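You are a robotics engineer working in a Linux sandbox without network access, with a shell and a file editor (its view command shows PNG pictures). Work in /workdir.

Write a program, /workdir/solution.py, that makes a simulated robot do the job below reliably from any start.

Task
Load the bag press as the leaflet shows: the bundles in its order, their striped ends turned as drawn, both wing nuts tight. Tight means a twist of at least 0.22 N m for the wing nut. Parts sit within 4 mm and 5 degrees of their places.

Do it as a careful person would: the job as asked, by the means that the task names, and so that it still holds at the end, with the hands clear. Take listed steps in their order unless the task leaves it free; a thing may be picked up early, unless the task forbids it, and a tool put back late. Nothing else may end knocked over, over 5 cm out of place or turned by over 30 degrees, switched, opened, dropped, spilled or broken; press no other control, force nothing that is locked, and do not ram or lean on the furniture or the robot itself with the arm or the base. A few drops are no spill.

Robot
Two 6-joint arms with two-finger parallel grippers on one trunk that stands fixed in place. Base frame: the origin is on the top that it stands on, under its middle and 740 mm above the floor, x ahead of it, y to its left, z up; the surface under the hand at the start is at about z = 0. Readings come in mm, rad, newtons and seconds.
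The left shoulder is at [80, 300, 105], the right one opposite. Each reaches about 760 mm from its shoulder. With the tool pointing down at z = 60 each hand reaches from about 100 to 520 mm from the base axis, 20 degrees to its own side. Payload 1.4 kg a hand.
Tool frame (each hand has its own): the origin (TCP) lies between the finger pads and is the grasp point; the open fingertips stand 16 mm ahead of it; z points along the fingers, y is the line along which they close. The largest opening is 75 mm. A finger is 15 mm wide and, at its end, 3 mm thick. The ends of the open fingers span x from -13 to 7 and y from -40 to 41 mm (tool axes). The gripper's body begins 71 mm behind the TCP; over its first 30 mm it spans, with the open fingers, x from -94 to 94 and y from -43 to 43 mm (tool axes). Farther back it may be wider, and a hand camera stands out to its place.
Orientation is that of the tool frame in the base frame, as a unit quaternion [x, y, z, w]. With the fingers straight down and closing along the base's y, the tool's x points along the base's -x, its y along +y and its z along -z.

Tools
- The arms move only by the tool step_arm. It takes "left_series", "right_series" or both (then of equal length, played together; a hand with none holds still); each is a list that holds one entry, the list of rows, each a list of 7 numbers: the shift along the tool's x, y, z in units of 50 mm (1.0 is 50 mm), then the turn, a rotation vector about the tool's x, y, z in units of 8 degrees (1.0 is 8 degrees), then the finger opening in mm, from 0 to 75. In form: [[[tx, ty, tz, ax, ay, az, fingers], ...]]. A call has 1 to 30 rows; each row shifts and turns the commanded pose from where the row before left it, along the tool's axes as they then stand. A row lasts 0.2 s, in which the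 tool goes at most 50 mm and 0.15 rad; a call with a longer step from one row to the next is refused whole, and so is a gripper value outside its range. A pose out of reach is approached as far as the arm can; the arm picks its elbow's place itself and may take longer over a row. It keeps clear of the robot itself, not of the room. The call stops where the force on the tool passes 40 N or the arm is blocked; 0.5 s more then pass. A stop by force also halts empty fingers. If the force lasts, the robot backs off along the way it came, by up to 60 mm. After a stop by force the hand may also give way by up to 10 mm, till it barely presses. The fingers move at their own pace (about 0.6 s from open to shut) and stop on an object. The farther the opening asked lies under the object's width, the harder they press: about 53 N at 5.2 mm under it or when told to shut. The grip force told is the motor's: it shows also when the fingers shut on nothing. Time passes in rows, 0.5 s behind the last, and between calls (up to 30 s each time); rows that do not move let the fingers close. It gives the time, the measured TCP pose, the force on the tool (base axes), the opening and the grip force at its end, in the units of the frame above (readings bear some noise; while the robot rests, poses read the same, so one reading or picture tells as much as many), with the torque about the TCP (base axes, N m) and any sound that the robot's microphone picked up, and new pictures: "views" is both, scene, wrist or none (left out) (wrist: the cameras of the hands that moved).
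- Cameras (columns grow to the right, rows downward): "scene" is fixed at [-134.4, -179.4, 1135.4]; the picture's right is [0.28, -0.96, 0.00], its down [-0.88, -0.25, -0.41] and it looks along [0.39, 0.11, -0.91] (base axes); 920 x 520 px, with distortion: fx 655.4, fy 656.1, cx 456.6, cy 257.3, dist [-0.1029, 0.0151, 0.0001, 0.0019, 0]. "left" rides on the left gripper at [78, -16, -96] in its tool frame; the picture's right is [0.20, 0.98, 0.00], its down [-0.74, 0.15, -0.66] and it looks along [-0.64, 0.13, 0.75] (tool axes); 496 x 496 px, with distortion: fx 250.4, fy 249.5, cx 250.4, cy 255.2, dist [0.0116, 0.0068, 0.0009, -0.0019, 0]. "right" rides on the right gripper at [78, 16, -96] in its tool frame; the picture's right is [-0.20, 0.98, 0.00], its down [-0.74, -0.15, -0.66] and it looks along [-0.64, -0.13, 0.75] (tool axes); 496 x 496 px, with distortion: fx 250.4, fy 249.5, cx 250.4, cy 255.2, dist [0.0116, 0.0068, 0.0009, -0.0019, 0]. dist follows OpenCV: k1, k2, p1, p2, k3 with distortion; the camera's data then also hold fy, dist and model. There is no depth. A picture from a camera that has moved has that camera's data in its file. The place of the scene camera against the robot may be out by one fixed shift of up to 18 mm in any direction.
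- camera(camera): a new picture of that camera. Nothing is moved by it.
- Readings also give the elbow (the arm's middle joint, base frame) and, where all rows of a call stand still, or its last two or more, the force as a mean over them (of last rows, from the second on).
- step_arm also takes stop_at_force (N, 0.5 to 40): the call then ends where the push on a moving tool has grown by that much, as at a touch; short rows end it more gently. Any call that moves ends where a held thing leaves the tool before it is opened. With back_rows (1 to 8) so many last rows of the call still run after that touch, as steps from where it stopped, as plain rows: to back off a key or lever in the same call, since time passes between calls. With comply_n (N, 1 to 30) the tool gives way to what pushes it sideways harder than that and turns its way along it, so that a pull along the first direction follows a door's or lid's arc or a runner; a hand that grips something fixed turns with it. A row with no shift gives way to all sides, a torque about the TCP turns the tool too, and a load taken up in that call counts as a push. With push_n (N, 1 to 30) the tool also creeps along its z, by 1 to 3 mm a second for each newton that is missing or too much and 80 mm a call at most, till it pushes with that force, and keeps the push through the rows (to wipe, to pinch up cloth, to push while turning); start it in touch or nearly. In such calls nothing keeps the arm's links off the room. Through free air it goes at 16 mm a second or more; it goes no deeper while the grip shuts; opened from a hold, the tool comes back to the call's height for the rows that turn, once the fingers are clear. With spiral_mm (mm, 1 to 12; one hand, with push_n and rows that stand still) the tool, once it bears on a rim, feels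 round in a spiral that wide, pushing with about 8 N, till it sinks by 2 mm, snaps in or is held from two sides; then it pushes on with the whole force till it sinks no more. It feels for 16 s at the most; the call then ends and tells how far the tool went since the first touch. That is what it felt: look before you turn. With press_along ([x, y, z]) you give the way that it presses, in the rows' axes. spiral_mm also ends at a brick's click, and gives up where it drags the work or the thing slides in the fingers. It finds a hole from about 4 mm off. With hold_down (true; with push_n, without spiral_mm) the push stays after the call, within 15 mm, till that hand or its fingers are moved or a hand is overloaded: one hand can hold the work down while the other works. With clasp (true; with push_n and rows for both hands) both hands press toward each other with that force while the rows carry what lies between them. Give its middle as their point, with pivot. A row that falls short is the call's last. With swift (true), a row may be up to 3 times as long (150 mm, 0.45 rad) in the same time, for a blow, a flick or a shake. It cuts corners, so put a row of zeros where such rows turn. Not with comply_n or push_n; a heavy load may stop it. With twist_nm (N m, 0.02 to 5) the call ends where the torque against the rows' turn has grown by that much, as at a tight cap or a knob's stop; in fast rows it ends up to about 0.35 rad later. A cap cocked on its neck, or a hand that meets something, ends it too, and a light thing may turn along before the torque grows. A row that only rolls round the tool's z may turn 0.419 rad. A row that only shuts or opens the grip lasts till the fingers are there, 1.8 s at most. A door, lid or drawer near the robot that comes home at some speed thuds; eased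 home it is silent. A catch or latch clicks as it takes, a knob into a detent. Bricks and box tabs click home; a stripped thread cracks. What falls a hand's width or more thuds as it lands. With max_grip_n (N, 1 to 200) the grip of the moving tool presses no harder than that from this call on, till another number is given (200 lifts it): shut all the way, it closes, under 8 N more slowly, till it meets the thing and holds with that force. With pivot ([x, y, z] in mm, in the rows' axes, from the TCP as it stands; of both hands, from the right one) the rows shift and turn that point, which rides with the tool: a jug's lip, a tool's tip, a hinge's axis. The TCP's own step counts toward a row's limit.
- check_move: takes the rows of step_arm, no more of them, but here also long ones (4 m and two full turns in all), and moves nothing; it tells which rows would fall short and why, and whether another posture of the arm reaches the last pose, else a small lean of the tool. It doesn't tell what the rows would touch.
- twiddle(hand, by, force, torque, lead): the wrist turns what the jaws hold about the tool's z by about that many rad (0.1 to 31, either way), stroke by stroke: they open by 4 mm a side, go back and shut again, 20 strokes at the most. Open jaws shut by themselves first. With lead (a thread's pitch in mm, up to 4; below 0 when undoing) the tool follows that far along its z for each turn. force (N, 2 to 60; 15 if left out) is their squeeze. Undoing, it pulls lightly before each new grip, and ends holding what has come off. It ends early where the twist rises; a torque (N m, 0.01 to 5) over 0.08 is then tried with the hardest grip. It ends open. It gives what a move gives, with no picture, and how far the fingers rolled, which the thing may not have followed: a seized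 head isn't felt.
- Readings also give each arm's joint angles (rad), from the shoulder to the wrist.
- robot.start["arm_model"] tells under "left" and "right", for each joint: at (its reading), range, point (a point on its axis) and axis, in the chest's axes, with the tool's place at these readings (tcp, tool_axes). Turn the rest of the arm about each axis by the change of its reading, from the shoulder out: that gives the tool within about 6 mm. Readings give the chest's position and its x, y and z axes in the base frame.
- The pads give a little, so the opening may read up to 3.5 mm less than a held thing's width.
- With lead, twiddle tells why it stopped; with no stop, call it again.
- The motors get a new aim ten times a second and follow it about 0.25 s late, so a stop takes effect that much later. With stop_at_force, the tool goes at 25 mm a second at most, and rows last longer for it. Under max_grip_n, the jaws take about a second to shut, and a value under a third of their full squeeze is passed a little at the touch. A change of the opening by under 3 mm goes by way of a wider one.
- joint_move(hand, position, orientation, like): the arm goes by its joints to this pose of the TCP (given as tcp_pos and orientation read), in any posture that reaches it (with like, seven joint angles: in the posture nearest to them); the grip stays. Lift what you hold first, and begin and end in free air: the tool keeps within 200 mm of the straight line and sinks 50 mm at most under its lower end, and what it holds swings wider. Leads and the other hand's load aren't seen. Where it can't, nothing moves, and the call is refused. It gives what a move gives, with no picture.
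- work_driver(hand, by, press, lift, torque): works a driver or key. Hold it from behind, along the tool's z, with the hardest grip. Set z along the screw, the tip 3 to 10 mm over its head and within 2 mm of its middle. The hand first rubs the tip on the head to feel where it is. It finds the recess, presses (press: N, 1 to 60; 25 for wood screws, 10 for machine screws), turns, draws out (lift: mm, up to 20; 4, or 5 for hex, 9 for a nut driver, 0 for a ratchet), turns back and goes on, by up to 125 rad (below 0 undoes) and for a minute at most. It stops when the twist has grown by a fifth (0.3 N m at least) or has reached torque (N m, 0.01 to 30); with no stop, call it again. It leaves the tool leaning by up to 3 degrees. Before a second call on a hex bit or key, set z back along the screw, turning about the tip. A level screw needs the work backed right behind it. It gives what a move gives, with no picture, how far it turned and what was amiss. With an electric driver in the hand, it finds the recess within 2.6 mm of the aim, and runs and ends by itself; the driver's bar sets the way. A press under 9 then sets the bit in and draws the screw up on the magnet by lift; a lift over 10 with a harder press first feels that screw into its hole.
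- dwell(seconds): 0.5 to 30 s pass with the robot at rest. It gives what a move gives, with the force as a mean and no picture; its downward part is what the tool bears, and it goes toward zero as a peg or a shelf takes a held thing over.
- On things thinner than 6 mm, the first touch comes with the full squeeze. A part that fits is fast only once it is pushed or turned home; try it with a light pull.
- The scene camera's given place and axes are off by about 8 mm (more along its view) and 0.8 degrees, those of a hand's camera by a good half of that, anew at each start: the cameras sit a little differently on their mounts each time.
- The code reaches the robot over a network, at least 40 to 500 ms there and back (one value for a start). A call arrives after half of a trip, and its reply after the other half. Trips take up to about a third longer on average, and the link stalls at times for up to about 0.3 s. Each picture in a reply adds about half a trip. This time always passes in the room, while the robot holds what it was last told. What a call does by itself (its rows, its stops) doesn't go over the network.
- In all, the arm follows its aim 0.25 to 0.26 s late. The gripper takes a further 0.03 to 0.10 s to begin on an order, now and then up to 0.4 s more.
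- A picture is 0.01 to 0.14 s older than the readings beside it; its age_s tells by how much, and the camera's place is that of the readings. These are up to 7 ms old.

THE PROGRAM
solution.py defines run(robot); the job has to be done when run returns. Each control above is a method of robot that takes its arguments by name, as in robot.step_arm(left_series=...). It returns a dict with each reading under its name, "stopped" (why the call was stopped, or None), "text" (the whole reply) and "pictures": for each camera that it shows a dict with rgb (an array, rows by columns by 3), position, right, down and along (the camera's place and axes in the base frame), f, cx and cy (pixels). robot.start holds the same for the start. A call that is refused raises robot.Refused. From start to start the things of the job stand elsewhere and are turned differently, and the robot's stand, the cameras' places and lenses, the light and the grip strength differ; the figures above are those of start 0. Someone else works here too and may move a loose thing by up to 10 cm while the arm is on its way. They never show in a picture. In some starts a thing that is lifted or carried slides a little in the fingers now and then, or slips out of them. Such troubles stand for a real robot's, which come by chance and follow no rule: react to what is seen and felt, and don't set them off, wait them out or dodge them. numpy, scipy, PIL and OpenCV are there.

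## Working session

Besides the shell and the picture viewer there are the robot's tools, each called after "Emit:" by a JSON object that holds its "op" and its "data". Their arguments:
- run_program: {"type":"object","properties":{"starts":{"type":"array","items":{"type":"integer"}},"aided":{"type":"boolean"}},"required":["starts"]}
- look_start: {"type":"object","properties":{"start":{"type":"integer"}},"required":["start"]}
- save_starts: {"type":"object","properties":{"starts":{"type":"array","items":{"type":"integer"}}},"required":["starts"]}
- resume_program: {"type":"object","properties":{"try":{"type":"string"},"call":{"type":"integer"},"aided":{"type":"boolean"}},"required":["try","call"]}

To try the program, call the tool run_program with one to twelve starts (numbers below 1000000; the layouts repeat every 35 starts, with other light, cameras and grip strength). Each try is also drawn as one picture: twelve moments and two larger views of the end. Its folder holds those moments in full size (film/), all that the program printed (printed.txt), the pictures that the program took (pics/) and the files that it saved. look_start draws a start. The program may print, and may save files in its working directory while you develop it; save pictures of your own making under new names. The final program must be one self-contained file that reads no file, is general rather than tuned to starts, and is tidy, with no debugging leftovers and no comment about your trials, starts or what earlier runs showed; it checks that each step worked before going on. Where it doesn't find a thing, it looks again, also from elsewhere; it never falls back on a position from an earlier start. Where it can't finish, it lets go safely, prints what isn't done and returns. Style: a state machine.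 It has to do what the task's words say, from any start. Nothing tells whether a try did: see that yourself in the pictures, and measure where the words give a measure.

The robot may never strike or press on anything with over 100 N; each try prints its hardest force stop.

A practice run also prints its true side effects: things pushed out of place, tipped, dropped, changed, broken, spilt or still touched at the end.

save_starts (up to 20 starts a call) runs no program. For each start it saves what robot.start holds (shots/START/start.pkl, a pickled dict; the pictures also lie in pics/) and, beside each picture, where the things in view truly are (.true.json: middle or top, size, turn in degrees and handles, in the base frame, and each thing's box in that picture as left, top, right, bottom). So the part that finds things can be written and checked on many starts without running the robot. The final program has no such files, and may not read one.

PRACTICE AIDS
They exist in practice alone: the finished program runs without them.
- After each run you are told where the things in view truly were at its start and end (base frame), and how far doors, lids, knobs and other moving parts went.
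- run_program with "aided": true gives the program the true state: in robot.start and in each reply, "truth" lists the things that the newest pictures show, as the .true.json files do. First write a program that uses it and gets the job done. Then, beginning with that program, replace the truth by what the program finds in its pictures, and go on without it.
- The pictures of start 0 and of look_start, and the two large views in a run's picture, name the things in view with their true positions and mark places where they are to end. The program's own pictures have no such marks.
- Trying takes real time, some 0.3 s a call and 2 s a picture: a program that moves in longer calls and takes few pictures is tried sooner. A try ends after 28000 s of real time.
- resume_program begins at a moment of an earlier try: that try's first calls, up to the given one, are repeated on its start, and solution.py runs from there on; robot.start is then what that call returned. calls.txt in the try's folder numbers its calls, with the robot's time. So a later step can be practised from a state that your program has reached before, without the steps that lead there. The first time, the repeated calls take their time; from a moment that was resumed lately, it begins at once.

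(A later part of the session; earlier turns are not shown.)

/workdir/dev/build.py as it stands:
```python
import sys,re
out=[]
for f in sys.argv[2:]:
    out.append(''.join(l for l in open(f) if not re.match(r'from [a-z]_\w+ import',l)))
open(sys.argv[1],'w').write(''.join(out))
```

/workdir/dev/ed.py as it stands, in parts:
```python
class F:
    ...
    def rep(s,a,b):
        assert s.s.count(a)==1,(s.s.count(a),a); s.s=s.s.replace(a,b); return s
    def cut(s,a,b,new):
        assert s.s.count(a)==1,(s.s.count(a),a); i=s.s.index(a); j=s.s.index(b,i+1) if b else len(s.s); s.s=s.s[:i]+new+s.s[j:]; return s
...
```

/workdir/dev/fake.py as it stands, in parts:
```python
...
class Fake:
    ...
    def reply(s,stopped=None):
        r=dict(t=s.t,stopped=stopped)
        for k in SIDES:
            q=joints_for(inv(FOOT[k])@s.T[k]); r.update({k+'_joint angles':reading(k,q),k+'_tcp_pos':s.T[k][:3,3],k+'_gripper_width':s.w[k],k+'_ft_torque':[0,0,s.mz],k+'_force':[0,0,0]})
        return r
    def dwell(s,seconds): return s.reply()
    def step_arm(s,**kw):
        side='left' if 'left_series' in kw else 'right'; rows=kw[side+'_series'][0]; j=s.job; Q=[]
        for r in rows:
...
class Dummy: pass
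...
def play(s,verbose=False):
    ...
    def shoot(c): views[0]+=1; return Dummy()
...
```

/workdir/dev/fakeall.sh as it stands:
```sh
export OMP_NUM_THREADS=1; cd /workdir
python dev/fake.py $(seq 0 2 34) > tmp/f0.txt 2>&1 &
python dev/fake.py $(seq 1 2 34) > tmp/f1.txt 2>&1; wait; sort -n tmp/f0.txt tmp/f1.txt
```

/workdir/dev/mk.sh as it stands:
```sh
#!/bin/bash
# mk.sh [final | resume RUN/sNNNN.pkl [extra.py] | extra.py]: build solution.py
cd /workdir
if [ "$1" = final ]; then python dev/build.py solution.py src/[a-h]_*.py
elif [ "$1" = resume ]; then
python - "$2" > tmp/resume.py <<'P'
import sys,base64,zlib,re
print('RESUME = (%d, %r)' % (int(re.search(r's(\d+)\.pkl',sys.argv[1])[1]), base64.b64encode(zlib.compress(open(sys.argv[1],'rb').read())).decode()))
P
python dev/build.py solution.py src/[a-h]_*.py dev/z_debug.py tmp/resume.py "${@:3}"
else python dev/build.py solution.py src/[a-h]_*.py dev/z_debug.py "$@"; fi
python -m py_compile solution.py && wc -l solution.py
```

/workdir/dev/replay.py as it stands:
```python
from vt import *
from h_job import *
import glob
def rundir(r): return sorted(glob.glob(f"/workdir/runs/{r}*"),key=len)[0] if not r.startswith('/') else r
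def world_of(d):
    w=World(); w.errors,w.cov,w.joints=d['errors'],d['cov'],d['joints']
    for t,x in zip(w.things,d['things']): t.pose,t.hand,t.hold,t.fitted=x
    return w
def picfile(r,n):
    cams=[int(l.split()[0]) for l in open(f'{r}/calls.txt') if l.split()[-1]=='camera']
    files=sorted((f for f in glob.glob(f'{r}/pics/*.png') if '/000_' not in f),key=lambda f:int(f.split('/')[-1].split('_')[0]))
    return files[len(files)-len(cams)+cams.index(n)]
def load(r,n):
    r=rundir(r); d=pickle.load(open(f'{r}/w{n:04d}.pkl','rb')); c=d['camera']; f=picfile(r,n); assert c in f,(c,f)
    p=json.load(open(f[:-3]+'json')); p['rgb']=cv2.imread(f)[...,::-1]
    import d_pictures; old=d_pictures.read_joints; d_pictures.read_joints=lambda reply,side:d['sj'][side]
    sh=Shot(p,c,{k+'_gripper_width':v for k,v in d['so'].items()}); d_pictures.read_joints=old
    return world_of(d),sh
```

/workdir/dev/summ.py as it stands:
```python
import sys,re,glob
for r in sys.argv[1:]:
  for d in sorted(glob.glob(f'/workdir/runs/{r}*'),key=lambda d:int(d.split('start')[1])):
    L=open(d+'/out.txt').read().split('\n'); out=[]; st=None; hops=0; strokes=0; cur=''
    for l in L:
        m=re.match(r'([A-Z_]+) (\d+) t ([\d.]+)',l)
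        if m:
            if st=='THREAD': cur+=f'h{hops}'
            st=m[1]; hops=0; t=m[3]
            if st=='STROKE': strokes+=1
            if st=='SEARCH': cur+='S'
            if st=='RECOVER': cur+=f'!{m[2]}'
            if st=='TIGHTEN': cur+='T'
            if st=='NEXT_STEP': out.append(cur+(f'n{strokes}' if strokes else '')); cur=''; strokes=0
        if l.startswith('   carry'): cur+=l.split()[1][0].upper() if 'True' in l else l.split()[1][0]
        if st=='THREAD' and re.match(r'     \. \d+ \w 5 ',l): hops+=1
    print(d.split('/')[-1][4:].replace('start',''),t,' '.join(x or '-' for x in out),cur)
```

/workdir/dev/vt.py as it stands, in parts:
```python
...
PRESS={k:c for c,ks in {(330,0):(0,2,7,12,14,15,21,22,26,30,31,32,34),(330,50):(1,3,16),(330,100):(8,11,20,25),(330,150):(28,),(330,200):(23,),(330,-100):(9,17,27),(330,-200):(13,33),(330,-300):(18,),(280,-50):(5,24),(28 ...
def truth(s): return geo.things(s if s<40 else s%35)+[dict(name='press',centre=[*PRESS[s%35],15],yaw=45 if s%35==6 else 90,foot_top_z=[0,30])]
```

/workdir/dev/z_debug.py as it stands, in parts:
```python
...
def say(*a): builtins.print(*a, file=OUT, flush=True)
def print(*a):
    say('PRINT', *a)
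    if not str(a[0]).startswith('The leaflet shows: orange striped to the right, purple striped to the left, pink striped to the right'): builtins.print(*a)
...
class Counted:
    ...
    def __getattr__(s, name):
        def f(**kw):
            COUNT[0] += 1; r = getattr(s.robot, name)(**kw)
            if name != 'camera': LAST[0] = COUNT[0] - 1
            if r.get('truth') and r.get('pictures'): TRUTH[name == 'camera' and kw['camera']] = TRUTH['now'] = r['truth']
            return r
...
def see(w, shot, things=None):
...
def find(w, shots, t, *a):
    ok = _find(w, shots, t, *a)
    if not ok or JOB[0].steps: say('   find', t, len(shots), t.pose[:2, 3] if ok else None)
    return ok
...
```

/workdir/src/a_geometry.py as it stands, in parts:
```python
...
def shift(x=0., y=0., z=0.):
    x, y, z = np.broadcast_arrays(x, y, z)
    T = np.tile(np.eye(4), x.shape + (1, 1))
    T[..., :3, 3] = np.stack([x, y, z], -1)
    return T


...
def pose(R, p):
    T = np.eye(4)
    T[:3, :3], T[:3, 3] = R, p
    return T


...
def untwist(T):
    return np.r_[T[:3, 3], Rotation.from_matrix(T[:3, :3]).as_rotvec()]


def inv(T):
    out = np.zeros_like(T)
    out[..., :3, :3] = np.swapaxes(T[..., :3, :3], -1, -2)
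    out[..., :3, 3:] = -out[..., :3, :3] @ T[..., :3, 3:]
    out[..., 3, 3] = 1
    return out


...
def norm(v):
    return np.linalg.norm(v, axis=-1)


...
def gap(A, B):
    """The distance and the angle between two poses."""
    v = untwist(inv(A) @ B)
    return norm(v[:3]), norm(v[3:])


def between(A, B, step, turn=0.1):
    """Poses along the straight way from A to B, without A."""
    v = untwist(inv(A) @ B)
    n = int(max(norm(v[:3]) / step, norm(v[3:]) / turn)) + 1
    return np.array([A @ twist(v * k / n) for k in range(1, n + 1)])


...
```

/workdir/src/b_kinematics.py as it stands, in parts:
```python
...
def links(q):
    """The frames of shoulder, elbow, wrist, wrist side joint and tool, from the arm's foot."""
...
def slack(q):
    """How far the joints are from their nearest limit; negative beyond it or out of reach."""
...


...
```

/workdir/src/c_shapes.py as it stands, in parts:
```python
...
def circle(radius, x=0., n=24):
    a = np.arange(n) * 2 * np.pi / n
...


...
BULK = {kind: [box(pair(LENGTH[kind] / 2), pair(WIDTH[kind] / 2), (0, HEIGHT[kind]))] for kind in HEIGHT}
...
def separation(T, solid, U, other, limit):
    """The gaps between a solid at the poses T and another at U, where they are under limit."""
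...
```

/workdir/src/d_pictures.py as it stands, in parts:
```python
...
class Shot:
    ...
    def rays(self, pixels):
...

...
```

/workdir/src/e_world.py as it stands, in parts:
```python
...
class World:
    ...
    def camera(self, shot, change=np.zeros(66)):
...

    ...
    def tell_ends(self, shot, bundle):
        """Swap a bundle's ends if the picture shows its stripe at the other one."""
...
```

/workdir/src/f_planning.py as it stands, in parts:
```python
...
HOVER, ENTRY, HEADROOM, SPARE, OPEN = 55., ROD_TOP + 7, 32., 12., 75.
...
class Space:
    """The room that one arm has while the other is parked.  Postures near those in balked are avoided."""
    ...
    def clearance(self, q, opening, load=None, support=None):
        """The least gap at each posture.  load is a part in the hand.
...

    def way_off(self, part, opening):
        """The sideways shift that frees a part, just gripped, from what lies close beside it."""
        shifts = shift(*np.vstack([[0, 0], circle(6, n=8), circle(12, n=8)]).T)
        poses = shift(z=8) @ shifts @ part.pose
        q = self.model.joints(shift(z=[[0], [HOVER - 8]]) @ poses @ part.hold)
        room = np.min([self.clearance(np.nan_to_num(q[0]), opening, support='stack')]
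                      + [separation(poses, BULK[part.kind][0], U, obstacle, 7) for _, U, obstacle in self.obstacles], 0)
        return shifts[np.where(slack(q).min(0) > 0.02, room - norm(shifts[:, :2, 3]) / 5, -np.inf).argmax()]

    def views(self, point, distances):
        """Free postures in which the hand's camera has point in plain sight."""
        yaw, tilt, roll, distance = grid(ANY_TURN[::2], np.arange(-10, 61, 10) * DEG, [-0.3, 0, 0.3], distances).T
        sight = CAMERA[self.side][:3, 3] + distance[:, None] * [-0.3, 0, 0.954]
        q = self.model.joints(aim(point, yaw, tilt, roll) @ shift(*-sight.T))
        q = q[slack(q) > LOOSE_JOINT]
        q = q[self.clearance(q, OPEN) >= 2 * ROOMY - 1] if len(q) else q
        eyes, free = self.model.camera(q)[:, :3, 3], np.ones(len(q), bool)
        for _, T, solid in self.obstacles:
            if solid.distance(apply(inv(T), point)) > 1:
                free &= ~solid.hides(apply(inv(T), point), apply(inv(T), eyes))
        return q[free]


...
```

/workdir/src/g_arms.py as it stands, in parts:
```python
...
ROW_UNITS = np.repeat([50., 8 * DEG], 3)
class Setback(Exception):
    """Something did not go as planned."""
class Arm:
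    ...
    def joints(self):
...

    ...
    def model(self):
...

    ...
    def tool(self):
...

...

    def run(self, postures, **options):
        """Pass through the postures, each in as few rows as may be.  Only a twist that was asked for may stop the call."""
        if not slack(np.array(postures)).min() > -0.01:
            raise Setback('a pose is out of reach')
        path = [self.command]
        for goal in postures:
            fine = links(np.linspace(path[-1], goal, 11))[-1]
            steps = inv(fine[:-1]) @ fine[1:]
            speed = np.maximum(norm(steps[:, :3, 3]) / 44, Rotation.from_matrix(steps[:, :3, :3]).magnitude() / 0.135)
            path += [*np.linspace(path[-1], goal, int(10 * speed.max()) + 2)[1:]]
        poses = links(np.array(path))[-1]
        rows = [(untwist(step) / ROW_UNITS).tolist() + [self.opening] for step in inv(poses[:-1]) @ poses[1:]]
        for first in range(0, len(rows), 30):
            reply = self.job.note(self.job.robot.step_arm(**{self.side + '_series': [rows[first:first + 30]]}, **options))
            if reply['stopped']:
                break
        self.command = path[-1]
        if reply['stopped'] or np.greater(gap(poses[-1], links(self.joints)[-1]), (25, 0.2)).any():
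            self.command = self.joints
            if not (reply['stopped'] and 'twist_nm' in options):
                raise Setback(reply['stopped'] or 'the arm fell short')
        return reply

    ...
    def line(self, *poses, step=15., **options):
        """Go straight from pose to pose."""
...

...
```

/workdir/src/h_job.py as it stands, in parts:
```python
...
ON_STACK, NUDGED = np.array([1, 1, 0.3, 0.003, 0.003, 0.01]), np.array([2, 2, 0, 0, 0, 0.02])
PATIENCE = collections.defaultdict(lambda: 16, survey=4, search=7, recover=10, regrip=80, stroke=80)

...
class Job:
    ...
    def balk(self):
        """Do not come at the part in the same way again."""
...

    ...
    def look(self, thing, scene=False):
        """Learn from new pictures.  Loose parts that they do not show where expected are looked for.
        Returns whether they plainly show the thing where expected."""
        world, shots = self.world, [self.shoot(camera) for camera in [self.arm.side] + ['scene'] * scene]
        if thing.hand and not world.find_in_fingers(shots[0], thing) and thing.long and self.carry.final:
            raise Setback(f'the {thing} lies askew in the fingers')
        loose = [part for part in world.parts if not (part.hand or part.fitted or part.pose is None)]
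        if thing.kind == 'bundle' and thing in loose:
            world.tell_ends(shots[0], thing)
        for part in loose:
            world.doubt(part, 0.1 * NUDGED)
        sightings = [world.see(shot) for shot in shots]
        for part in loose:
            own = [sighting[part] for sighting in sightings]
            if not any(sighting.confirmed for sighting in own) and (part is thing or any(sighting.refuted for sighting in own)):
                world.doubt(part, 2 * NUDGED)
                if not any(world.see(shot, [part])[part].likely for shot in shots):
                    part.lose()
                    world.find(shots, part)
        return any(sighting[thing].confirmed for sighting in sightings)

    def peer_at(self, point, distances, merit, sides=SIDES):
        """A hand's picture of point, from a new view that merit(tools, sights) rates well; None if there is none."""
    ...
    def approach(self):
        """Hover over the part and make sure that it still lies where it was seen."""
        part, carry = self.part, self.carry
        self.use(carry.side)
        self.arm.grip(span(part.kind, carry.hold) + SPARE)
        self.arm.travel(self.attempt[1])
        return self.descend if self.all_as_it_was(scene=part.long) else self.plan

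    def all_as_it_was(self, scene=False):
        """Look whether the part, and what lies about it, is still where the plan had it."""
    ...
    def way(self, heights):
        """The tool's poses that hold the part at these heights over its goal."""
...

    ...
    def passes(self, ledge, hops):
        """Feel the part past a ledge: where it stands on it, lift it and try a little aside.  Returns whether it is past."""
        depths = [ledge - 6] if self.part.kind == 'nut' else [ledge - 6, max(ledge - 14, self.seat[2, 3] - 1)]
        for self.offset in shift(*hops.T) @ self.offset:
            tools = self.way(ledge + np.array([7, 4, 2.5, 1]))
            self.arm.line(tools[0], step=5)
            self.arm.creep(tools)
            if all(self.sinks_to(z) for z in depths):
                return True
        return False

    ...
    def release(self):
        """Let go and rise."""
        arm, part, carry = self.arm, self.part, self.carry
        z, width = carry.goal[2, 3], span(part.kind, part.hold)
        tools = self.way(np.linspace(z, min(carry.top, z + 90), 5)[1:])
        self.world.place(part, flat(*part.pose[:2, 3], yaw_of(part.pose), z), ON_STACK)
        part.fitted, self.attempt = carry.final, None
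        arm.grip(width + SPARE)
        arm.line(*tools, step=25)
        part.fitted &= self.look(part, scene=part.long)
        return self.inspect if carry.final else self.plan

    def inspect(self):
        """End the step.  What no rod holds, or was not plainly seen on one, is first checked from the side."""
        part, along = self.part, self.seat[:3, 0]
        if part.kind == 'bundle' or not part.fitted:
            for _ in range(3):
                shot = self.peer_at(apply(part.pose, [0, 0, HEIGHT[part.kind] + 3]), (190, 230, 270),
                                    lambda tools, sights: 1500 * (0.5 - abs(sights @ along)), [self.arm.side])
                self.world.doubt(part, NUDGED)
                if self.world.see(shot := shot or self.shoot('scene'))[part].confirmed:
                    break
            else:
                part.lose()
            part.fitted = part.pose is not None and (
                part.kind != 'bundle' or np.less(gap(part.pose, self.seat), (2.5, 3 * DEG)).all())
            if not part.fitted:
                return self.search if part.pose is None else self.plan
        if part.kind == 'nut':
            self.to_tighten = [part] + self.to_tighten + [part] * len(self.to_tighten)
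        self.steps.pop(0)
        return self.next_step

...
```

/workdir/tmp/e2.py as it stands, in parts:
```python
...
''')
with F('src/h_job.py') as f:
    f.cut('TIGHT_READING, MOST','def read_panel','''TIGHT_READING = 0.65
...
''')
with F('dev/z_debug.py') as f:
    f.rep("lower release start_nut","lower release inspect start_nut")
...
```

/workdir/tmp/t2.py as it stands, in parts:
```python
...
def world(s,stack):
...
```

```bash
cd /workdir && cat > tmp/e1.py <<'P'
import sys; sys.path.insert(0,'dev')
from ed import F
with F('src/h_job.py') as f:
    f.rep('''        if thing.kind == 'bundle' and thing in loose:
            world.tell_ends(shots[0], thing)
''','')
    f.rep('''            if not any(sighting.confirmed for sighting in own) and (part is thing or any(sighting.refuted for sighting in own)):
''','''            doubtful = any(sighting.refuted or part is thing and sighting.length > 20 for sighting in own)
            if doubtful and not any(sighting.confirmed for sighting in own):
''')
    f.rep('''                    world.find(shots, part)
        return any''','''                    world.find(shots, part)
            elif part.kind == 'bundle' and own[0].confirmed:
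                world.tell_ends(shots[0], part)
        return any''')
    f.rep('''        return self.descend if self.all_as_it_was(scene=part.long) else self.plan
''','''        if not self.all_as_it_was(scene=part.long):
            return self.plan
        if not self.arm.may_reach(part.pose @ carry.hold):
            self.balk()
            return self.plan
        return self.descend
''')
    f.rep('''            self.arm.line(tools[0], step=5)
''','''            self.arm.line(shift(z=tools[2, 2, 3] - self.arm.tool[2, 3]) @ self.arm.tool, tools[0], step=5)
''')
    f.rep('''        tools = self.way(np.linspace(z, min(carry.top, z + 90), 5)[1:])
''','''        tools = self.way(np.linspace(z, min(carry.top, z + 90), 5))
''')
    f.rep('''        arm.line(*tools, step=25)
''','''        arm.line(*tools[1:] @ inv(tools[0]) @ arm.tool, step=25)
''')
    f.rep('''                if self.world.see(shot := shot or self.shoot('scene'))[part].confirmed:
                    break
''','''                if self.world.see(shot := shot or self.shoot('scene'))[part].confirmed:
                    if part.kind == 'bundle':
                        self.world.tell_ends(shot, part)
                    break
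''')
    f.rep("survey=4, search=7, recover=10,","survey=4, search=10, recover=12,")
with F('src/g_arms.py') as f:
    f.cut('    def run(self, postures','        for first in range(0','''    def rows(self, postures):
        """The rows that lead from the command through the postures, as few as may be."""
        if not slack(np.array(postures)).min() > -0.01:
            raise Setback('a pose is out of reach')
        path = [self.command]
        for goal in postures:
            fine = links(np.linspace(path[-1], goal, 11))[-1]
            steps = inv(fine[:-1]) @ fine[1:]
            speed = np.maximum(norm(steps[:, :3, 3]) / 44, Rotation.from_matrix(steps[:, :3, :3]).magnitude() / 0.135)
            path += [*np.linspace(path[-1], goal, int(10 * speed.max()) + 2)[1:]]
        poses = links(np.array(path))[-1]
        return [(untwist(step) / ROW_UNITS).tolist() + [self.opening] for step in inv(poses[:-1]) @ poses[1:]]

    def may_reach(self, goal):
        """Whether the robot, which keeps clear of its own body, would let the tool go straight to goal."""
        rows = self.rows(self.model.joints(between(self.tool, goal, 15)))
        return 'fall short' not in self.job.robot.check_move(**{self.side + '_series': [rows]})['text']

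    def run(self, postures, **options):
        """Pass through the postures.  Only a twist that was asked for may stop the call."""
        rows = self.rows(postures)
''')
    f.rep('''        self.command = path[-1]
        if reply['stopped'] or np.greater(gap(poses[-1], links(self.joints)[-1]), (25, 0.2)).any():''','''        self.command = postures[-1]
        if reply['stopped'] or np.greater(gap(*links(np.array([self.command, self.joints]))[-1]), (25, 0.2)).any():''')
with F('src/f_planning.py') as f:
    f.cut('    def way_off(','    def views(','''    def way_off(self, part, opening):
        """The sideways shift that frees a part, just gripped, from what lies close beside it or over it."""
        distances = np.arange(0, 49, 6.)
        shifts = shift(*(distances[:, None, None] * circle(1, n=12)).reshape(-1, 2).T)
        poses = shift(z=8) @ shifts @ part.pose
        q = self.model.joints(shift(z=[[0], [HOVER - 8]]) @ poses @ part.hold)
        gaps = np.array([np.minimum(self.clearance(np.nan_to_num(q[0]), opening, support='stack'), 7)]
                        + [separation(poses, BULK[part.kind][0], U, obstacle, 7) for _, U, obstacle in self.obstacles])
        no_closer = (gaps >= np.minimum(gaps[:, :1], 3) - 0.5).all(0) & (slack(q).min(0) > 0.02)
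        passable = np.logical_and.accumulate(no_closer.reshape(len(distances), -1)).ravel()
        merit = gaps.min(0) + 10 * (gaps.min(0) > 0) - norm(shifts[:, :2, 3]) / 5
        return shifts[np.where(passable, merit, -np.inf).argmax()]

''')
with F('dev/fake.py') as f:
    f.rep("    def dwell(s,seconds): return s.reply()\n","    def dwell(s,seconds): return s.reply()\n    def check_move(s,**kw): return dict(text='every row is in reach')\n")
with F('dev/z_debug.py') as f:
    f.rep("            if name != 'camera': LAST[0] = COUNT[0] - 1\n","            if name == 'check_move' and 'short' in r['text']: say('   CHECK', r['text'][:200])\n            if name not in ('camera', 'check_move'): LAST[0] = COUNT[0] - 1\n")
P
python tmp/e1.py && cat >> dev/fake.py <<'P'
P
cd dev && cat > x15.py <<'P'
import fake
from fake import *
_w=Space.way_off
def w(s,part,o):
    r=_w(s,part,o)
    if norm(r[:2,3])>1: print('  off',part,part.pose[:2,3],r[:2,3])
    return r
Space.way_off=w
for s in sys.argv[1:]: play(int(s))
P
export OMP_NUM_THREADS=1; python x15.py $(seq 0 2 34) > ../tmp/f0.txt 2>&1 & python x15.py $(seq 1 2 34) > ../tmp/f1.txt 2>&1; wait; cat ../tmp/f0.txt ../tmp/f1.txt | cut -c1-200
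```

```text
  off board [ 247. -235.] [6. 0.]
  off purple bundle [289. 188.] [0. 6.]
0 v4/4  L R lL R lL R L L L R L R n18 n18 .  t1119 cpu15 (9.1, 'lower', 'orange bundle')
  off board [ 218. -192.] [36.  0.]
  off sleeve [386.39 -45.91] [6. 0.]
2 v4/4  L R lL R L R rL R L R L R n18 n18 .  t1114 cpu16 (7.0, 'take', 'sleeve')
  off board [  31. -172.] [ 0. 24.]
4 v4/4  L R lL R lL R L R R  [Setback in plan: no hand can fetch the washer] S* [Setback in plan: no hand can fetch the washer]  [Not done: fit the right washer, fit the left nut, fit the right nut, t
  off beam [ 156. -208.] [10.39  6.  ]
6 v3/4  L L L R lR L L L L L L L n18 n18 .  t1034 cpu12 (6.9, 'descend', 'washer')
  off purple bundle [186. 249.] [12.  0.]
8 v4/4  L L L R L R L L L R L L n18 n18 .  t1052 cpu11 (-3.3, 'descend', 'purple bundle')
10 v4/4  lL L lL R lL R L L L R L L n18 n18 .  t1144 cpu12 (9.1, 'lower', 'orange bundle')
12 v4/4  L R lL R lL R L R L R R R n18 n18 .  t1099 cpu11 (9.1, 'lower', 'orange bundle')
  off purple bundle [ 91. 113.] [ 12.   -20.78]
14 v4/4  L R R R L R R R L R L R n18 n18 .  t1046 cpu11 (5.0, 'descend', 'purple bundle')
  off board [ 185. -190.] [ 0. 36.]
  off beam [ 230. -448.] [18.  0.]
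16 v4/4  L R lL R lL R L L L L L R n18 n18 .  t1096 cpu11 (6.1, 'take', 'board')
18 v4/3  R R R R R R R R R R R R n18 n18 .  t989 cpu13 (5.8, 'lower', 'orange bundle')
20 v4/4  L L L R L R L L L R L R n18 n18 .  t1054 cpu11 (5.4, 'release', 'purple bundle')
22 v4/4  L R lL R L R L L L R R R n18 n18 .  t1061 cpu10 (7.6, 'descend', 'orange bundle')
  off washer [ 131. -217.] [-0. -6.]
24 v4/4  L R L R lL R L R L R L R n18 n18 .  t1112 cpu12 (3.2, 'descend', 'washer')
26 v4/4  L R lL R L R L R L R L R n18 n18 .  t1106 cpu16 (5.8, 'descend', 'nut')
28 v3/4  L L L R L R L L L R L L n18 n18 .  t1040 cpu11 (5.8, 'lower', 'board')
30 v4/4  L R lL R L R L R L R R R n18 n18 .  t1076 cpu11 (8.9, 'take', 'sleeve')
  off washer [269.  44.] [-10.39   6.  ]
32 v4/4  lL R lL R L R L R rL R L R n18 n18 .  t1167 cpu15 (6.0, 'descend', 'washer')
34 v4/4  L R L R L R L R L R L R n18 n18 .  t1059 cpu10 (7.5, 'lower', 'board')
1 v4/4  L R lL R L R R R L R L R n18 n18 .  t1076 cpu14 (7.5, 'lower', 'board')
  off sleeve [387.37  72.82] [6. 0.]
  off nut [446.  53.] [6. 0.]
3 v4/4  L R L R lL R lL L L R lL L n18 n18 .  t1122 cpu22 (4.2, 'descend', 'nut')
  off board [ 227. -403.] [24.  0.]
5 v4/4  lL R L R lL R L R L R L R n18 n18 .  t1122 cpu11 (7.5, 'lower', 'board')
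  off beam [ 233. -437.] [-3.  -5.2]
7 v4/3  L R lL R lL R L SSSSSSSSSS [Not done: fit the right sleeve, fit the left washer, fit the right washer, fit the left nut, fit the right nut, tighten the nuts]  t1430 cpu18 (9.1, 'lower', 'orang
9 v4/4  lL R lR R lR R L R R R L R n18 n18 .  t1135 cpu13 (9.0, 'lower', 'orange bundle')
  off board [336. -98.] [-3.  -5.2]
  off purple bundle [252. 309.] [5.2 3. ]
11 v4/4  L lL L R L R L R L R L R n18 n18 .  t1093 cpu11 (7.9, 'lower', 'board')
  off nut [ 436. -212.] [6. 0.]
13 v4/4  R R R R L R R R L R L R n18 n18 .  t1032 cpu14 (2.3, 'descend', 'nut')
  off board [ 400. -204.] [-5.2 -3. ]
  off sleeve [ 107. -175.] [5.2 3. ]
  off nut [455. -51.] [6. 0.]
15 v4/4  L R lL R L R L L L R L R n18 n18 .  t1081 cpu12 (2.6, 'take', 'sleeve')
  off board [ 363. -306.] [-5.2 -3. ]
  off board [ 239. -433.] [12.  0.]
17 v4/3  R R rR R L R L R L R L lR n18 n18 .  t1101 cpu16 (8.0, 'take', 'purple bundle')
19 v4/4  L R L R lL R L R L R L R n18 n18 .  t1110 cpu12 (3.2, 'descend', 'purple bundle')
21 v4/4  L R lL R lL R L L L R L R n18 n18 .  t1103 cpu12 (9.1, 'lower', 'orange bundle')
23 v4/4  lL L L L L R L L L L L L n18 n18 .  t1065 cpu11 (9.1, 'lower', 'orange bundle')
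25 v4/4  lL L lL R lL R L L L R L R n18 n18 .  t1127 cpu12 (5.6, 'descend', 'beam')
27 v4/4  L R R R L R L R L R R R n18 n18 .  t1040 cpu11 (4.9, 'lower', 'purple bundle')
29 v4/3  L L lL R lL R L L lL L L L n18 n18 .  t1094 cpu14 (9.1, 'lower', 'orange bundle')
31 v4/4  L R lL R lL R L R L R L R n18 n18 .  t1131 cpu15 (9.1, 'lower', 'orange bundle')
  off pink bundle [ 117. -134.] [ 0. 42.]
  off nut [ 411. -108.] [6. 0.]
33 v4/4  R R lR R R R R R R R L R n18 n18 .  t1048 cpu13 (3.2, 'bring', 'nut')
```

```bash
cd /workdir && bash dev/mk.sh
```

```text
1967 solution.py
```

Emit:
{"op": "run_program", "data": {"starts": [3,33,37,10,16,18,21,23], "aided": true}}

```text
start 3: the program ran to its end; ended at 1535 s after 1022 calls; force stops 0; side effects: none; picture: runs/038_start3/film.png
truly, at the start (base frame, mm): orange bundle middle [415.0, 293.0, 10.0], turned -27.0 degrees; press board middle [311.0, -174.0, 5.0], turned 1.0 degrees; purple bundle middle [223.0, 242.0, 10.0], turned -121.0 degrees; press board middle [407.0, -280.0, 5.0], turned -174.0 degrees; pink bundle middle [413.0, 481.0, 10.0], turned -132.0 degrees; top beam middle [493.0, -422.0, 9.0], turned -11.0 degrees; spacer sleeve middle [387.0, 79.0, 15.0], turned 32.0 degrees; spacer sleeve middle [245.0, 11.0, 15.0], turned -144.0 degrees; thick washer middle [138.0, 46.0, 4.0], turned -40.0 degrees; thick washer middle [208.0, -79.0, 4.0], turned -26.0 degrees; wing nut middle [424.0, 135.0, 13.0], turned 33.0 degrees; wing nut middle [446.0, 53.0, 13.0], turned 31.0 degrees; blotting paper ream middle [650.0, 490.0, 15.0], turned -88.0 degrees; leaflet middle [606.0, -9.0, 133.0], turned -91.0 degrees
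truly, at the end (base frame, mm): orange bundle middle [329.0, 50.0, 40.0], turned -90.0 degrees; press board middle [331.0, 51.0, 54.0], turned 90.0 degrees; purple bundle middle [331.0, 49.0, 68.0], turned 90.0 degrees; press board middle [331.0, 49.0, 82.0], turned -90.0 degrees; pink bundle middle [330.0, 50.0, 97.0], turned -90.0 degrees; top beam middle [330.0, 50.0, 116.0], turned 90.0 degrees; spacer sleeve middle [331.0, 165.0, 140.0], turned 123.0 degrees; spacer sleeve middle [330.0, -65.0, 139.0], turned 148.0 degrees; thick washer middle [331.0, 165.0, 159.0], turned 2.0 degrees; thick washer middle [331.0, -65.0, 158.0], turned -89.0 degrees; wing nut middle [330.0, 165.0, 176.0], turned 5.0 degrees; wing nut middle [330.0, -65.0, 175.0], turned -113.0 degrees
The leaflet shows: orange striped to the right, purple striped to the left, pink striped to the right
The press is loaded and both nuts are tight.
t 1534.5 cpu 86

start 33: the program ran to its end; ended at 1835 s after 996 calls; force stops 0; side effects: none; picture: runs/038_start33/film.png
truly, at the start (base frame, mm): orange bundle middle [393.0, 118.0, 10.0], turned -174.0 degrees; press board middle [326.0, -434.0, 5.0], turned 180.0 degrees; purple bundle middle [256.0, 289.0, 10.0], turned -152.0 degrees; press board middle [324.0, -531.0, 5.0], turned 8.0 degrees; pink bundle middle [117.0, -134.0, 10.0], turned -121.0 degrees; top beam middle [295.0, -634.0, 9.0], turned 1.0 degrees; spacer sleeve middle [471.0, -305.0, 15.0], turned 103.0 degrees; spacer sleeve middle [244.0, -357.0, 15.0], turned -105.0 degrees; thick washer middle [495.0, -35.0, 4.0], turned -32.0 degrees; thick washer middle [241.0, -124.0, 4.0], turned -102.0 degrees; wing nut middle [411.0, -108.0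, 13.0], turned 87.0 degrees; wing nut middle [414.0, -279.0, 13.0], turned -97.0 degrees; leaflet middle [623.0, -292.0, 133.0], turned -85.0 degrees; blotting paper ream middle [650.0, 240.0, 15.0], turned -88.0 degrees
truly, at the end (base frame, mm): orange bundle middle [330.0, -200.0, 40.0], turned -91.0 degrees; press board middle [329.0, -201.0, 54.0], turned -90.0 degrees; purple bundle middle [330.0, -200.0, 68.0], turned 90.0 degrees; press board middle [330.0, -201.0, 82.0], turned 90.0 degrees; pink bundle middle [331.0, -201.0, 97.0], turned -90.0 degrees; top beam middle [331.0, -201.0, 116.0], turned 90.0 degrees; spacer sleeve middle [331.0, -84.0, 140.0], turned 67.0 degrees; spacer sleeve middle [330.0, -316.0, 139.0], turned -146.0 degrees; thick washer middle [331.0, -316.0, 158.0], turned -24.0 degrees; thick washer middle [331.0, -85.0, 159.0], turned -93.0 degrees; wing nut middle [330.0, -85.0, 176.0], turned 147.0 degrees; wing nut middle [330.0, -315.0, 175.0], turned 78.0 degrees
The leaflet shows: orange striped to the right, purple striped to the left, pink striped to the right
The press is loaded and both nuts are tight.
t 1834.5 cpu 89

start 37: the program ran to its end; ended at 1444 s after 975 calls; force stops 0; side effects: none; picture: runs/038_start37/film.png
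truly, at the start (base frame, mm): orange bundle middle [346.0, 320.0, 10.0], turned -11.0 degrees; press board middle [218.0, -192.0, 5.0], turned 173.0 degrees; purple bundle middle [309.0, 216.0, 10.0], turned 4.0 degrees; press board middle [455.0, -294.0, 5.0], turned 7.0 degrees; pink bundle middle [330.0, 470.0, 10.0], turned -12.0 degrees; top beam middle [283.0, -445.0, 9.0], turned 29.0 degrees; spacer sleeve middle [476.0, 231.0, 15.0], turned 154.0 degrees; spacer sleeve middle [386.0, -52.0, 15.0], turned 147.0 degrees; thick washer middle [430.0, 148.0, 4.0], turned 82.0 degrees; thick washer middle [148.0, -74.0, 4.0], turned 29.0 degrees; wing nut middle [472.0, -19.0, 13.0], turned -107.0 degrees; wing nut middle [228.0, 102.0, 13.0], turned -82.0 degrees; blotting paper ream middle [650.0, 440.0, 15.0], turned -88.0 degrees; leaflet middle [616.0, 4.0, 133.0], turned -91.0 degrees
truly, at the end (base frame, mm): orange bundle middle [329.0, -1.0, 40.0], turned -90.0 degrees; press board middle [330.0, -1.0, 54.0], turned -90.0 degrees; purple bundle middle [330.0, 0.0, 68.0], turned 90.0 degrees; press board middle [329.0, 1.0, 82.0], turned 90.0 degrees; pink bundle middle [330.0, 0.0, 97.0], turned -90.0 degrees; top beam middle [331.0, 0.0, 116.0], turned 90.0 degrees; spacer sleeve middle [331.0, 115.0, 140.0], turned -179.0 degrees; spacer sleeve middle [329.0, -115.0, 140.0], turned 177.0 degrees; thick washer middle [331.0, 115.0, 159.0], turned 77.0 degrees; thick washer middle [331.0, -114.0, 159.0], turned 19.0 degrees; wing nut middle [330.0, -115.0, 176.0], turned 165.0 degrees; wing nut middle [330.0, 115.0, 176.0], turned -2.0 degrees
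The leaflet shows: orange striped to the right, purple striped to the left, pink striped to the right
The press is loaded and both nuts are tight.
t 1443.9 cpu 85

start 10: the program ran to its end; ended at 1878 s after 1250 calls; force stops 0; side effects: none; picture: runs/038_start10/film.png
truly, at the start (base frame, mm): orange bundle middle [252.0, 363.0, 10.0], turned 174.0 degrees; press board middle [395.0, -62.0, 5.0], turned 89.0 degrees; purple bundle middle [266.0, 267.0, 10.0], turned -5.0 degrees; press board middle [274.0, -307.0, 5.0], turned -4.0 degrees; pink bundle middle [421.0, 546.0, 10.0], turned -86.0 degrees; top beam middle [322.0, -410.0, 9.0], turned -172.0 degrees; spacer sleeve middle [456.0, 120.0, 15.0], turned -162.0 degrees; spacer sleeve middle [197.0, 149.0, 15.0], turned 157.0 degrees; thick washer middle [112.0, -109.0, 4.0], turned -59.0 degrees; thick washer middle [467.0, -186.0, 4.0], turned -9.0 degrees; wing nut middle [464.0, 240.0, 13.0], turned 100.0 degrees; wing nut middle [75.0, 56.0, 13.0], turned 70.0 degrees; blotting paper ream middle [600.0, 490.0, 15.0], turned -88.0 degrees; leaflet middle [599.0, 60.0, 133.0], turned -91.0 degrees
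truly, at the end (base frame, mm): orange bundle middle [281.0, 49.0, 40.0], turned -89.0 degrees; press board middle [280.0, 49.0, 54.0], turned 90.0 degrees; purple bundle middle [280.0, 50.0, 68.0], turned 90.0 degrees; press board middle [281.0, 50.0, 82.0], turned 90.0 degrees; pink bundle middle [280.0, 50.0, 97.0], turned -90.0 degrees; top beam middle [281.0, 49.0, 116.0], turned -90.0 degrees; spacer sleeve middle [280.0, -65.0, 139.0], turned -154.0 degrees; spacer sleeve middle [281.0, 165.0, 140.0], turned 99.0 degrees; thick washer middle [281.0, 165.0, 159.0], turned 22.0 degrees; thick washer middle [281.0, -65.0, 158.0], turned 98.0 degrees; wing nut middle [280.0, 165.0, 176.0], turned 180.0 degrees; wing nut middle [280.0, -65.0, 175.0], turned 64.0 degrees
The leaflet shows: orange striped to the right, purple striped to the left, pink striped to the right
Setback in thread: the nut does not go onto the rods
The press is loaded and both nuts are tight.
t 1878.2 cpu 96

start 16: the program ran to its end; ended at 1338 s after 890 calls; force stops 0; side effects: none; picture: runs/038_start16/film.png
truly, at the start (base frame, mm): orange bundle middle [243.0, 312.0, 10.0], turned 14.0 degrees; press board middle [185.0, -190.0, 5.0], turned 179.0 degrees; purple bundle middle [451.0, 277.0, 10.0], turned -7.0 degrees; press board middle [480.0, -251.0, 5.0], turned 9.0 degrees; pink bundle middle [397.0, 476.0, 10.0], turned -178.0 degrees; top beam middle [230.0, -448.0, 9.0], turned 146.0 degrees; spacer sleeve middle [525.0, 125.0, 15.0], turned -156.0 degrees; spacer sleeve middle [221.0, 50.0, 15.0], turned -90.0 degrees; thick washer middle [121.0, 83.0, 4.0], turned 138.0 degrees; thick washer middle [225.0, -103.0, 4.0], turned 65.0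 degrees; wing nut middle [181.0, 228.0, 13.0], turned -175.0 degrees; wing nut middle [480.0, -76.0, 13.0], turned 96.0 degrees; blotting paper ream middle [650.0, 490.0, 15.0], turned -88.0 degrees; leaflet middle [664.0, 73.0, 133.0], turned -91.0 degrees
truly, at the end (base frame, mm): orange bundle middle [330.0, 50.0, 40.0], turned -89.0 degrees; press board middle [330.0, 50.0, 54.0], turned -90.0 degrees; purple bundle middle [330.0, 51.0, 68.0], turned 90.0 degrees; press board middle [330.0, 51.0, 82.0], turned 90.0 degrees; pink bundle middle [331.0, 51.0, 97.0], turned -90.0 degrees; top beam middle [330.0, 50.0, 116.0], turned -90.0 degrees; spacer sleeve middle [331.0, -65.0, 140.0], turned -151.0 degrees; spacer sleeve middle [331.0, 165.0, 140.0], turned -31.0 degrees; thick washer middle [331.0, 165.0, 159.0], turned 156.0 degrees; thick washer middle [330.0, -66.0, 159.0], turned 77.0 degrees; wing nut middle [330.0, 165.0, 176.0], turned -179.0 degrees; wing nut middle [330.0, -65.0, 176.0], turned -21.0 degrees
The leaflet shows: orange striped to the right, purple striped to the left, pink striped to the right
The press is loaded and both nuts are tight.
t 1337.5 cpu 78

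start 18: the program ran to its end; ended at 1412 s after 690 calls; force stops 0; side effects: none; picture: runs/038_start18/film.png
truly, at the start (base frame, mm): orange bundle middle [113.0, -75.0, 10.0], turned -97.0 degrees; press board middle [433.0, -432.0, 5.0], turned -104.0 degrees; purple bundle middle [408.0, -95.0, 10.0], turned -21.0 degrees; press board middle [389.0, -637.0, 5.0], turned 1.0 degrees; pink bundle middle [280.0, 102.0, 10.0], turned -155.0 degrees; top beam middle [224.0, -808.0, 9.0], turned -8.0 degrees; spacer sleeve middle [216.0, -212.0, 15.0], turned -163.0 degrees; spacer sleeve middle [116.0, -447.0, 15.0], turned -2.0 degrees; thick washer middle [239.0, -295.0, 4.0], turned 4.0 degrees; thick washer middle [225.0, -149.0, 4.0], turned 34.0 degrees; wing nut middle [564.0, -98.0, 13.0], turned -158.0 degrees; wing nut middle [185.0, -407.0, 13.0], turned 175.0 degrees; leaflet middle [649.0, -367.0, 133.0], turned -86.0 degrees; blotting paper ream middle [650.0, 140.0, 15.0], turned -88.0 degrees
truly, at the end (base frame, mm): orange bundle middle [329.0, -300.0, 40.0], turned -90.0 degrees; press board middle [331.0, -299.0, 54.0], turned -90.0 degrees; purple bundle middle [330.0, -300.0, 69.0], turned 90.0 degrees; press board middle [330.0, -300.0, 83.0], turned 90.0 degrees; pink bundle middle [330.0, -300.0, 98.0], turned -90.0 degrees; top beam middle [224.0, -808.0, 9.0], turned -8.0 degrees; spacer sleeve middle [216.0, -212.0, 15.0], turned -163.0 degrees; spacer sleeve middle [116.0, -447.0, 15.0], turned -2.0 degrees; thick washer middle [239.0, -295.0, 4.0], turned 4.0 degrees; thick washer middle [225.0, -149.0, 4.0], turned 34.0 degrees; wing nut middle [564.0, -98.0, 13.0], turned -158.0 degrees
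The leaflet shows: orange striped to the right, purple striped to the left, pink striped to the right
Not done: fit the beam, fit the left sleeve, fit the right sleeve, fit the left washer, fit the right washer, fit the left nut, fit the right nut, tighten the nuts
t 1412.4 cpu 74

start 21: the program ran to its end; ended at 1659 s after 964 calls; force stops 0; side effects: none; picture: runs/038_start21/film.png
truly, at the start (base frame, mm): orange bundle middle [359.0, 306.0, 10.0], turned -3.0 degrees; press board middle [312.0, -219.0, 5.0], turned 0.0 degrees; purple bundle middle [354.0, 222.0, 10.0], turned -1.0 degrees; press board middle [335.0, -304.0, 5.0], turned 1.0 degrees; pink bundle middle [434.0, 433.0, 10.0], turned 166.0 degrees; top beam middle [400.0, -493.0, 9.0], turned 59.0 degrees; spacer sleeve middle [509.0, 154.0, 15.0], turned 96.0 degrees; spacer sleeve middle [224.0, 173.0, 15.0], turned -56.0 degrees; thick washer middle [209.0, -46.0, 4.0], turned 1.0 degrees; thick washer middle [453.0, -39.0, 4.0], turned 61.0 degrees; wing nut middle [92.0, 70.0, 13.0], turned 3.0 degrees; wing nut middle [218.0, 71.0, 13.0], turned 36.0 degrees; leaflet middle [620.0, -119.0, 133.0], turned -87.0 degrees; blotting paper ream middle [650.0, 440.0, 15.0], turned -88.0 degrees
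truly, at the end (base frame, mm): orange bundle middle [330.0, 0.0, 40.0], turned -89.0 degrees; press board middle [330.0, 0.0, 54.0], turned 90.0 degrees; purple bundle middle [331.0, 0.0, 68.0], turned 90.0 degrees; press board middle [330.0, 1.0, 82.0], turned 90.0 degrees; pink bundle middle [330.0, -1.0, 97.0], turned -90.0 degrees; top beam middle [331.0, -1.0, 116.0], turned 90.0 degrees; spacer sleeve middle [330.0, -116.0, 139.0], turned 96.0 degrees; spacer sleeve middle [331.0, 115.0, 140.0], turned -8.0 degrees; thick washer middle [331.0, -115.0, 158.0], turned -69.0 degrees; thick washer middle [331.0, 115.0, 159.0], turned 99.0 degrees; wing nut middle [330.0, -115.0, 175.0], turned -68.0 degrees; wing nut middle [330.0, 115.0, 176.0], turned 0.0 degrees
The leaflet shows: orange striped to the right, purple striped to the left, pink striped to the right
The press is loaded and both nuts are tight.
t 1659.0 cpu 80

start 23: the program ran to its end; ended at 1622 s after 862 calls; force stops 0; side effects: none; picture: runs/038_start23/film.png
truly, at the start (base frame, mm): orange bundle middle [108.0, 464.0, 10.0], turned -37.0 degrees; press board middle [334.0, -32.0, 5.0], turned -3.0 degrees; purple bundle middle [343.0, 508.0, 10.0], turned 83.0 degrees; press board middle [294.0, -140.0, 5.0], turned 8.0 degrees; pink bundle middle [280.0, 667.0, 10.0], turned -4.0 degrees; top beam middle [334.0, -275.0, 9.0], turned -16.0 degrees; spacer sleeve middle [221.0, 241.0, 15.0], turned 90.0 degrees; spacer sleeve middle [230.0, 130.0, 15.0], turned 152.0 degrees; thick washer middle [439.0, 176.0, 4.0], turned -175.0 degrees; thick washer middle [251.0, 184.0, 4.0], turned 12.0 degrees; wing nut middle [511.0, 429.0, 13.0], turned 103.0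 degrees; wing nut middle [443.0, 285.0, 13.0], turned -45.0 degrees; leaflet middle [634.0, 107.0, 133.0], turned -97.0 degrees; blotting paper ream middle [650.0, 640.0, 15.0], turned -88.0 degrees
truly, at the end (base frame, mm): orange bundle middle [330.0, 200.0, 40.0], turned -90.0 degrees; press board middle [331.0, 200.0, 54.0], turned -90.0 degrees; purple bundle middle [330.0, 202.0, 68.0], turned 90.0 degrees; press board middle [330.0, 201.0, 82.0], turned -90.0 degrees; pink bundle middle [330.0, 199.0, 97.0], turned -90.0 degrees; top beam middle [331.0, 201.0, 116.0], turned 90.0 degrees; spacer sleeve middle [330.0, 84.0, 139.0], turned -168.0 degrees; thick washer middle [331.0, 85.0, 158.0], turned -121.0 degrees; thick washer middle [331.0, 315.0, 159.0], turned -77.0 degrees; wing nut middle [330.0, 85.0, 175.0], turned -118.0 degrees; wing nut middle [330.0, 315.0, 176.0], turned 51.0 degrees
The leaflet shows: orange striped to the right, purple striped to the left, pink striped to the right
The press is loaded and both nuts are tight.
t 1621.5 cpu 77
```

```bash
cd /workdir && python dev/summ.py 038; grep -c CHECK runs/038_*/out.txt; grep -n "find beam" runs/038_start18/out.txt | head -3; grep -n "sleeve" runs/038_start23/out.txt | grep -E "NEXT_STEP" | cut -c1-200
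```

```text
3 1529.5 - L Rh8 L Rh5 lL Rh7 lLh4 Lh4 Lh3 Rh4 lLh1 Rh1 Tn23 Tn23 Tn1 
10 1873.1 - LlL Rh4 lL Rh8 lL Rh6 Lh4 Lh4 Lh4 SRh2 Lh1 Lh17!910Lh4 Tn25 Tn23 Tn1 
16 1331.7 - L Rh5 lL Rh4 lL Rh5 Lh4 Lh4 Lh2 Lh2 Lh1 Rh1 Tn24 Tn23 Tn1 
18 1406.7 - R Rh4 R Rh4 R SSSSSSSSSS
21 1653.1 - L Rh7 lL Rh4 lL Rh4 Lh4 Lh4 Lh5 Rh2 Lh1 Rh1 Tn25 Tn23 Tn1 
23 1616.2 - lL Lh4 L Lh4 L rRh5 Lh4 Lh4 Lh2 Lh2 Lh1 Lh1 Tn19 Tn23 Tn1 
33 1829.9 - R Rh4 lR Rh4 RR Rh6 Rh4 Rh4 Rh2 Rh2 Lh4 Rh5 Tn25 Tn23 Tn1 
37 1436.8 - L Rh4 llL Rh7 L Rh4 rLh6 Rh4 Lh2 Rh2 Lh1 Rh1 Tn24 Tn23 Tn1 
runs/038_start10/out.txt:0
runs/038_start16/out.txt:0
runs/038_start18/out.txt:0
runs/038_start21/out.txt:0
runs/038_start23/out.txt:0
runs/038_start3/out.txt:0
runs/038_start33/out.txt:1
runs/038_start37/out.txt:0
9:   find beam 3 None
31:   find beam 11 None
38:   find beam 1 None
529:NEXT_STEP 447 t 750.0 cpu 57 sleeve [315.3 313.7 126. ] rel [-115.1   -0.2  126.    -0.     0.    29.5] true [330.0, 315.0, 141.0] -171.0 0 126.0
587:NEXT_STEP 495 t 818.5 cpu 60 sleeve [313.6  82.8 126. ] rel [115.8  -0.7 125.9   0.    0.   89.3] true [330.0, 84.0, 141.0] -166.0 0 126.0
```

View /workdir/runs/038_start18/pics/000_scene.png

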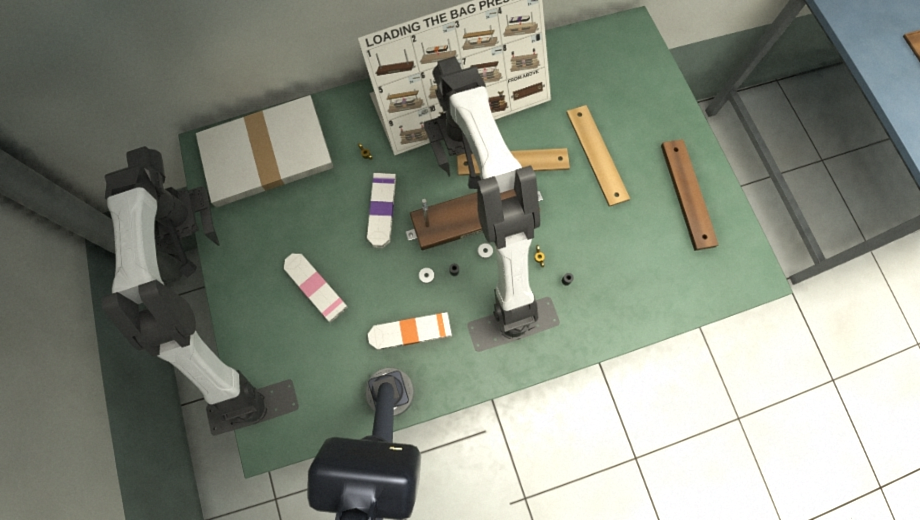

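```bash
cd /workdir/dev && cat > x15.py <<'P'
from replay import *
w,sh=load('038_start18',1)
C=w.camera(sh)
def at(px,z):
    r=sh.rays(np.array(px,float))@C[:3,:3].T; return (C[:3,3]+r*((z-C[2,3])/r[:,2:]))[:,:2].round()
print('floor/wall',at([(168,405),(187,515),(720,107),(780,90)],-740))
print('table',at([(246,476),(179,132),(645,8),(790,295)],0))
for s in range(35):
    T=truth(s); ys=[t['centre'][1] for t in T if t['name'] not in('leaflet','blotting paper ream','press')]; r=[t['centre'][:2] for t in T if 'ream' in t['name']]
    print(s,PRESS[s],r,min(ys),max(ys),end=' | ')
P
OMP_NUM_THREADS=1 python x15.py
```

```text
floor/wall [[  282.   833.]
 [  -97.   841.]
 [  766. -1558.]
 [  766. -1859.]]
table [[ -56.  334.]
 [ 803.  335.]
 [ 788. -957.]
 [ -65. -942.]]
0 (330, 0) [[650.0, 440.0]] -488.0 394.0 | 1 (330, 50) [[650.0, 490.0]] -446.0 510.0 | 2 (330, 0) [[650.0, 440.0]] -445.0 470.0 | 3 (330, 50) [[650.0, 490.0]] -422.0 481.0 | 4 (230, 0) [[550.0, 440.0]] -496.0 474.0 | 5 (280, -50) [[600.0, 390.0]] -550.0 355.0 | 6 (375, 120) [] -208.0 472.0 | 7 (330, 0) [[650.0, 440.0]] -437.0 410.0 | 8 (330, 100) [[650.0, 540.0]] -340.0 490.0 | 9 (330, -100) [[650.0, 340.0]] -562.0 264.0 | 10 (280, 50) [[600.0, 490.0]] -410.0 546.0 | 11 (330, 100) [[650.0, 540.0]] -341.0 471.0 | 12 (330, 0) [[650.0, 440.0]] -447.0 459.0 | 13 (330, -200) [[650.0, 240.0]] -687.0 293.0 | 14 (330, 0) [[650.0, 440.0]] -446.0 414.0 | 15 (330, 0) [[650.0, 440.0]] -498.0 425.0 | 16 (330, 50) [[650.0, 490.0]] -448.0 476.0 | 17 (330, -100) [[650.0, 340.0]] -525.0 392.0 | 18 (330, -300) [[650.0, 140.0]] -808.0 102.0 | 19 (280, 0) [[600.0, 440.0]] -478.0 464.0 | 20 (330, 100) [[650.0, 540.0]] -352.0 565.0 | 21 (330, 0) [[650.0, 440.0]] -493.0 433.0 | 22 (330, 0) [[650.0, 440.0]] -485.0 456.0 | 23 (330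, 200) [[650.0, 640.0]] -275.0 667.0 | 24 (280, -50) [[600.0, 390.0]] -440.0 343.0 | 25 (330, 100) [[650.0, 540.0]] -322.0 595.0 | 26 (330, 0) [[650.0, 440.0]] -452.0 438.0 | 27 (330, -100) [[650.0, 340.0]] -576.0 352.0 | 28 (330, 150) [[650.0, 590.0]] -285.0 653.0 | 29 (280, 100) [[600.0, 540.0]] -316.0 565.0 | 30 (330, 0) [[650.0, 440.0]] -477.0 514.0 | 31 (330, 0) [[650.0, 440.0]] -471.0 521.0 | 32 (330, 0) [[650.0, 440.0]] -434.0 452.0 | 33 (330, -200) [[650.0, 240.0]] -634.0 289.0 | 34 (330, 0) [[650.0, 440.0]] -484.0 388.0 | 
```

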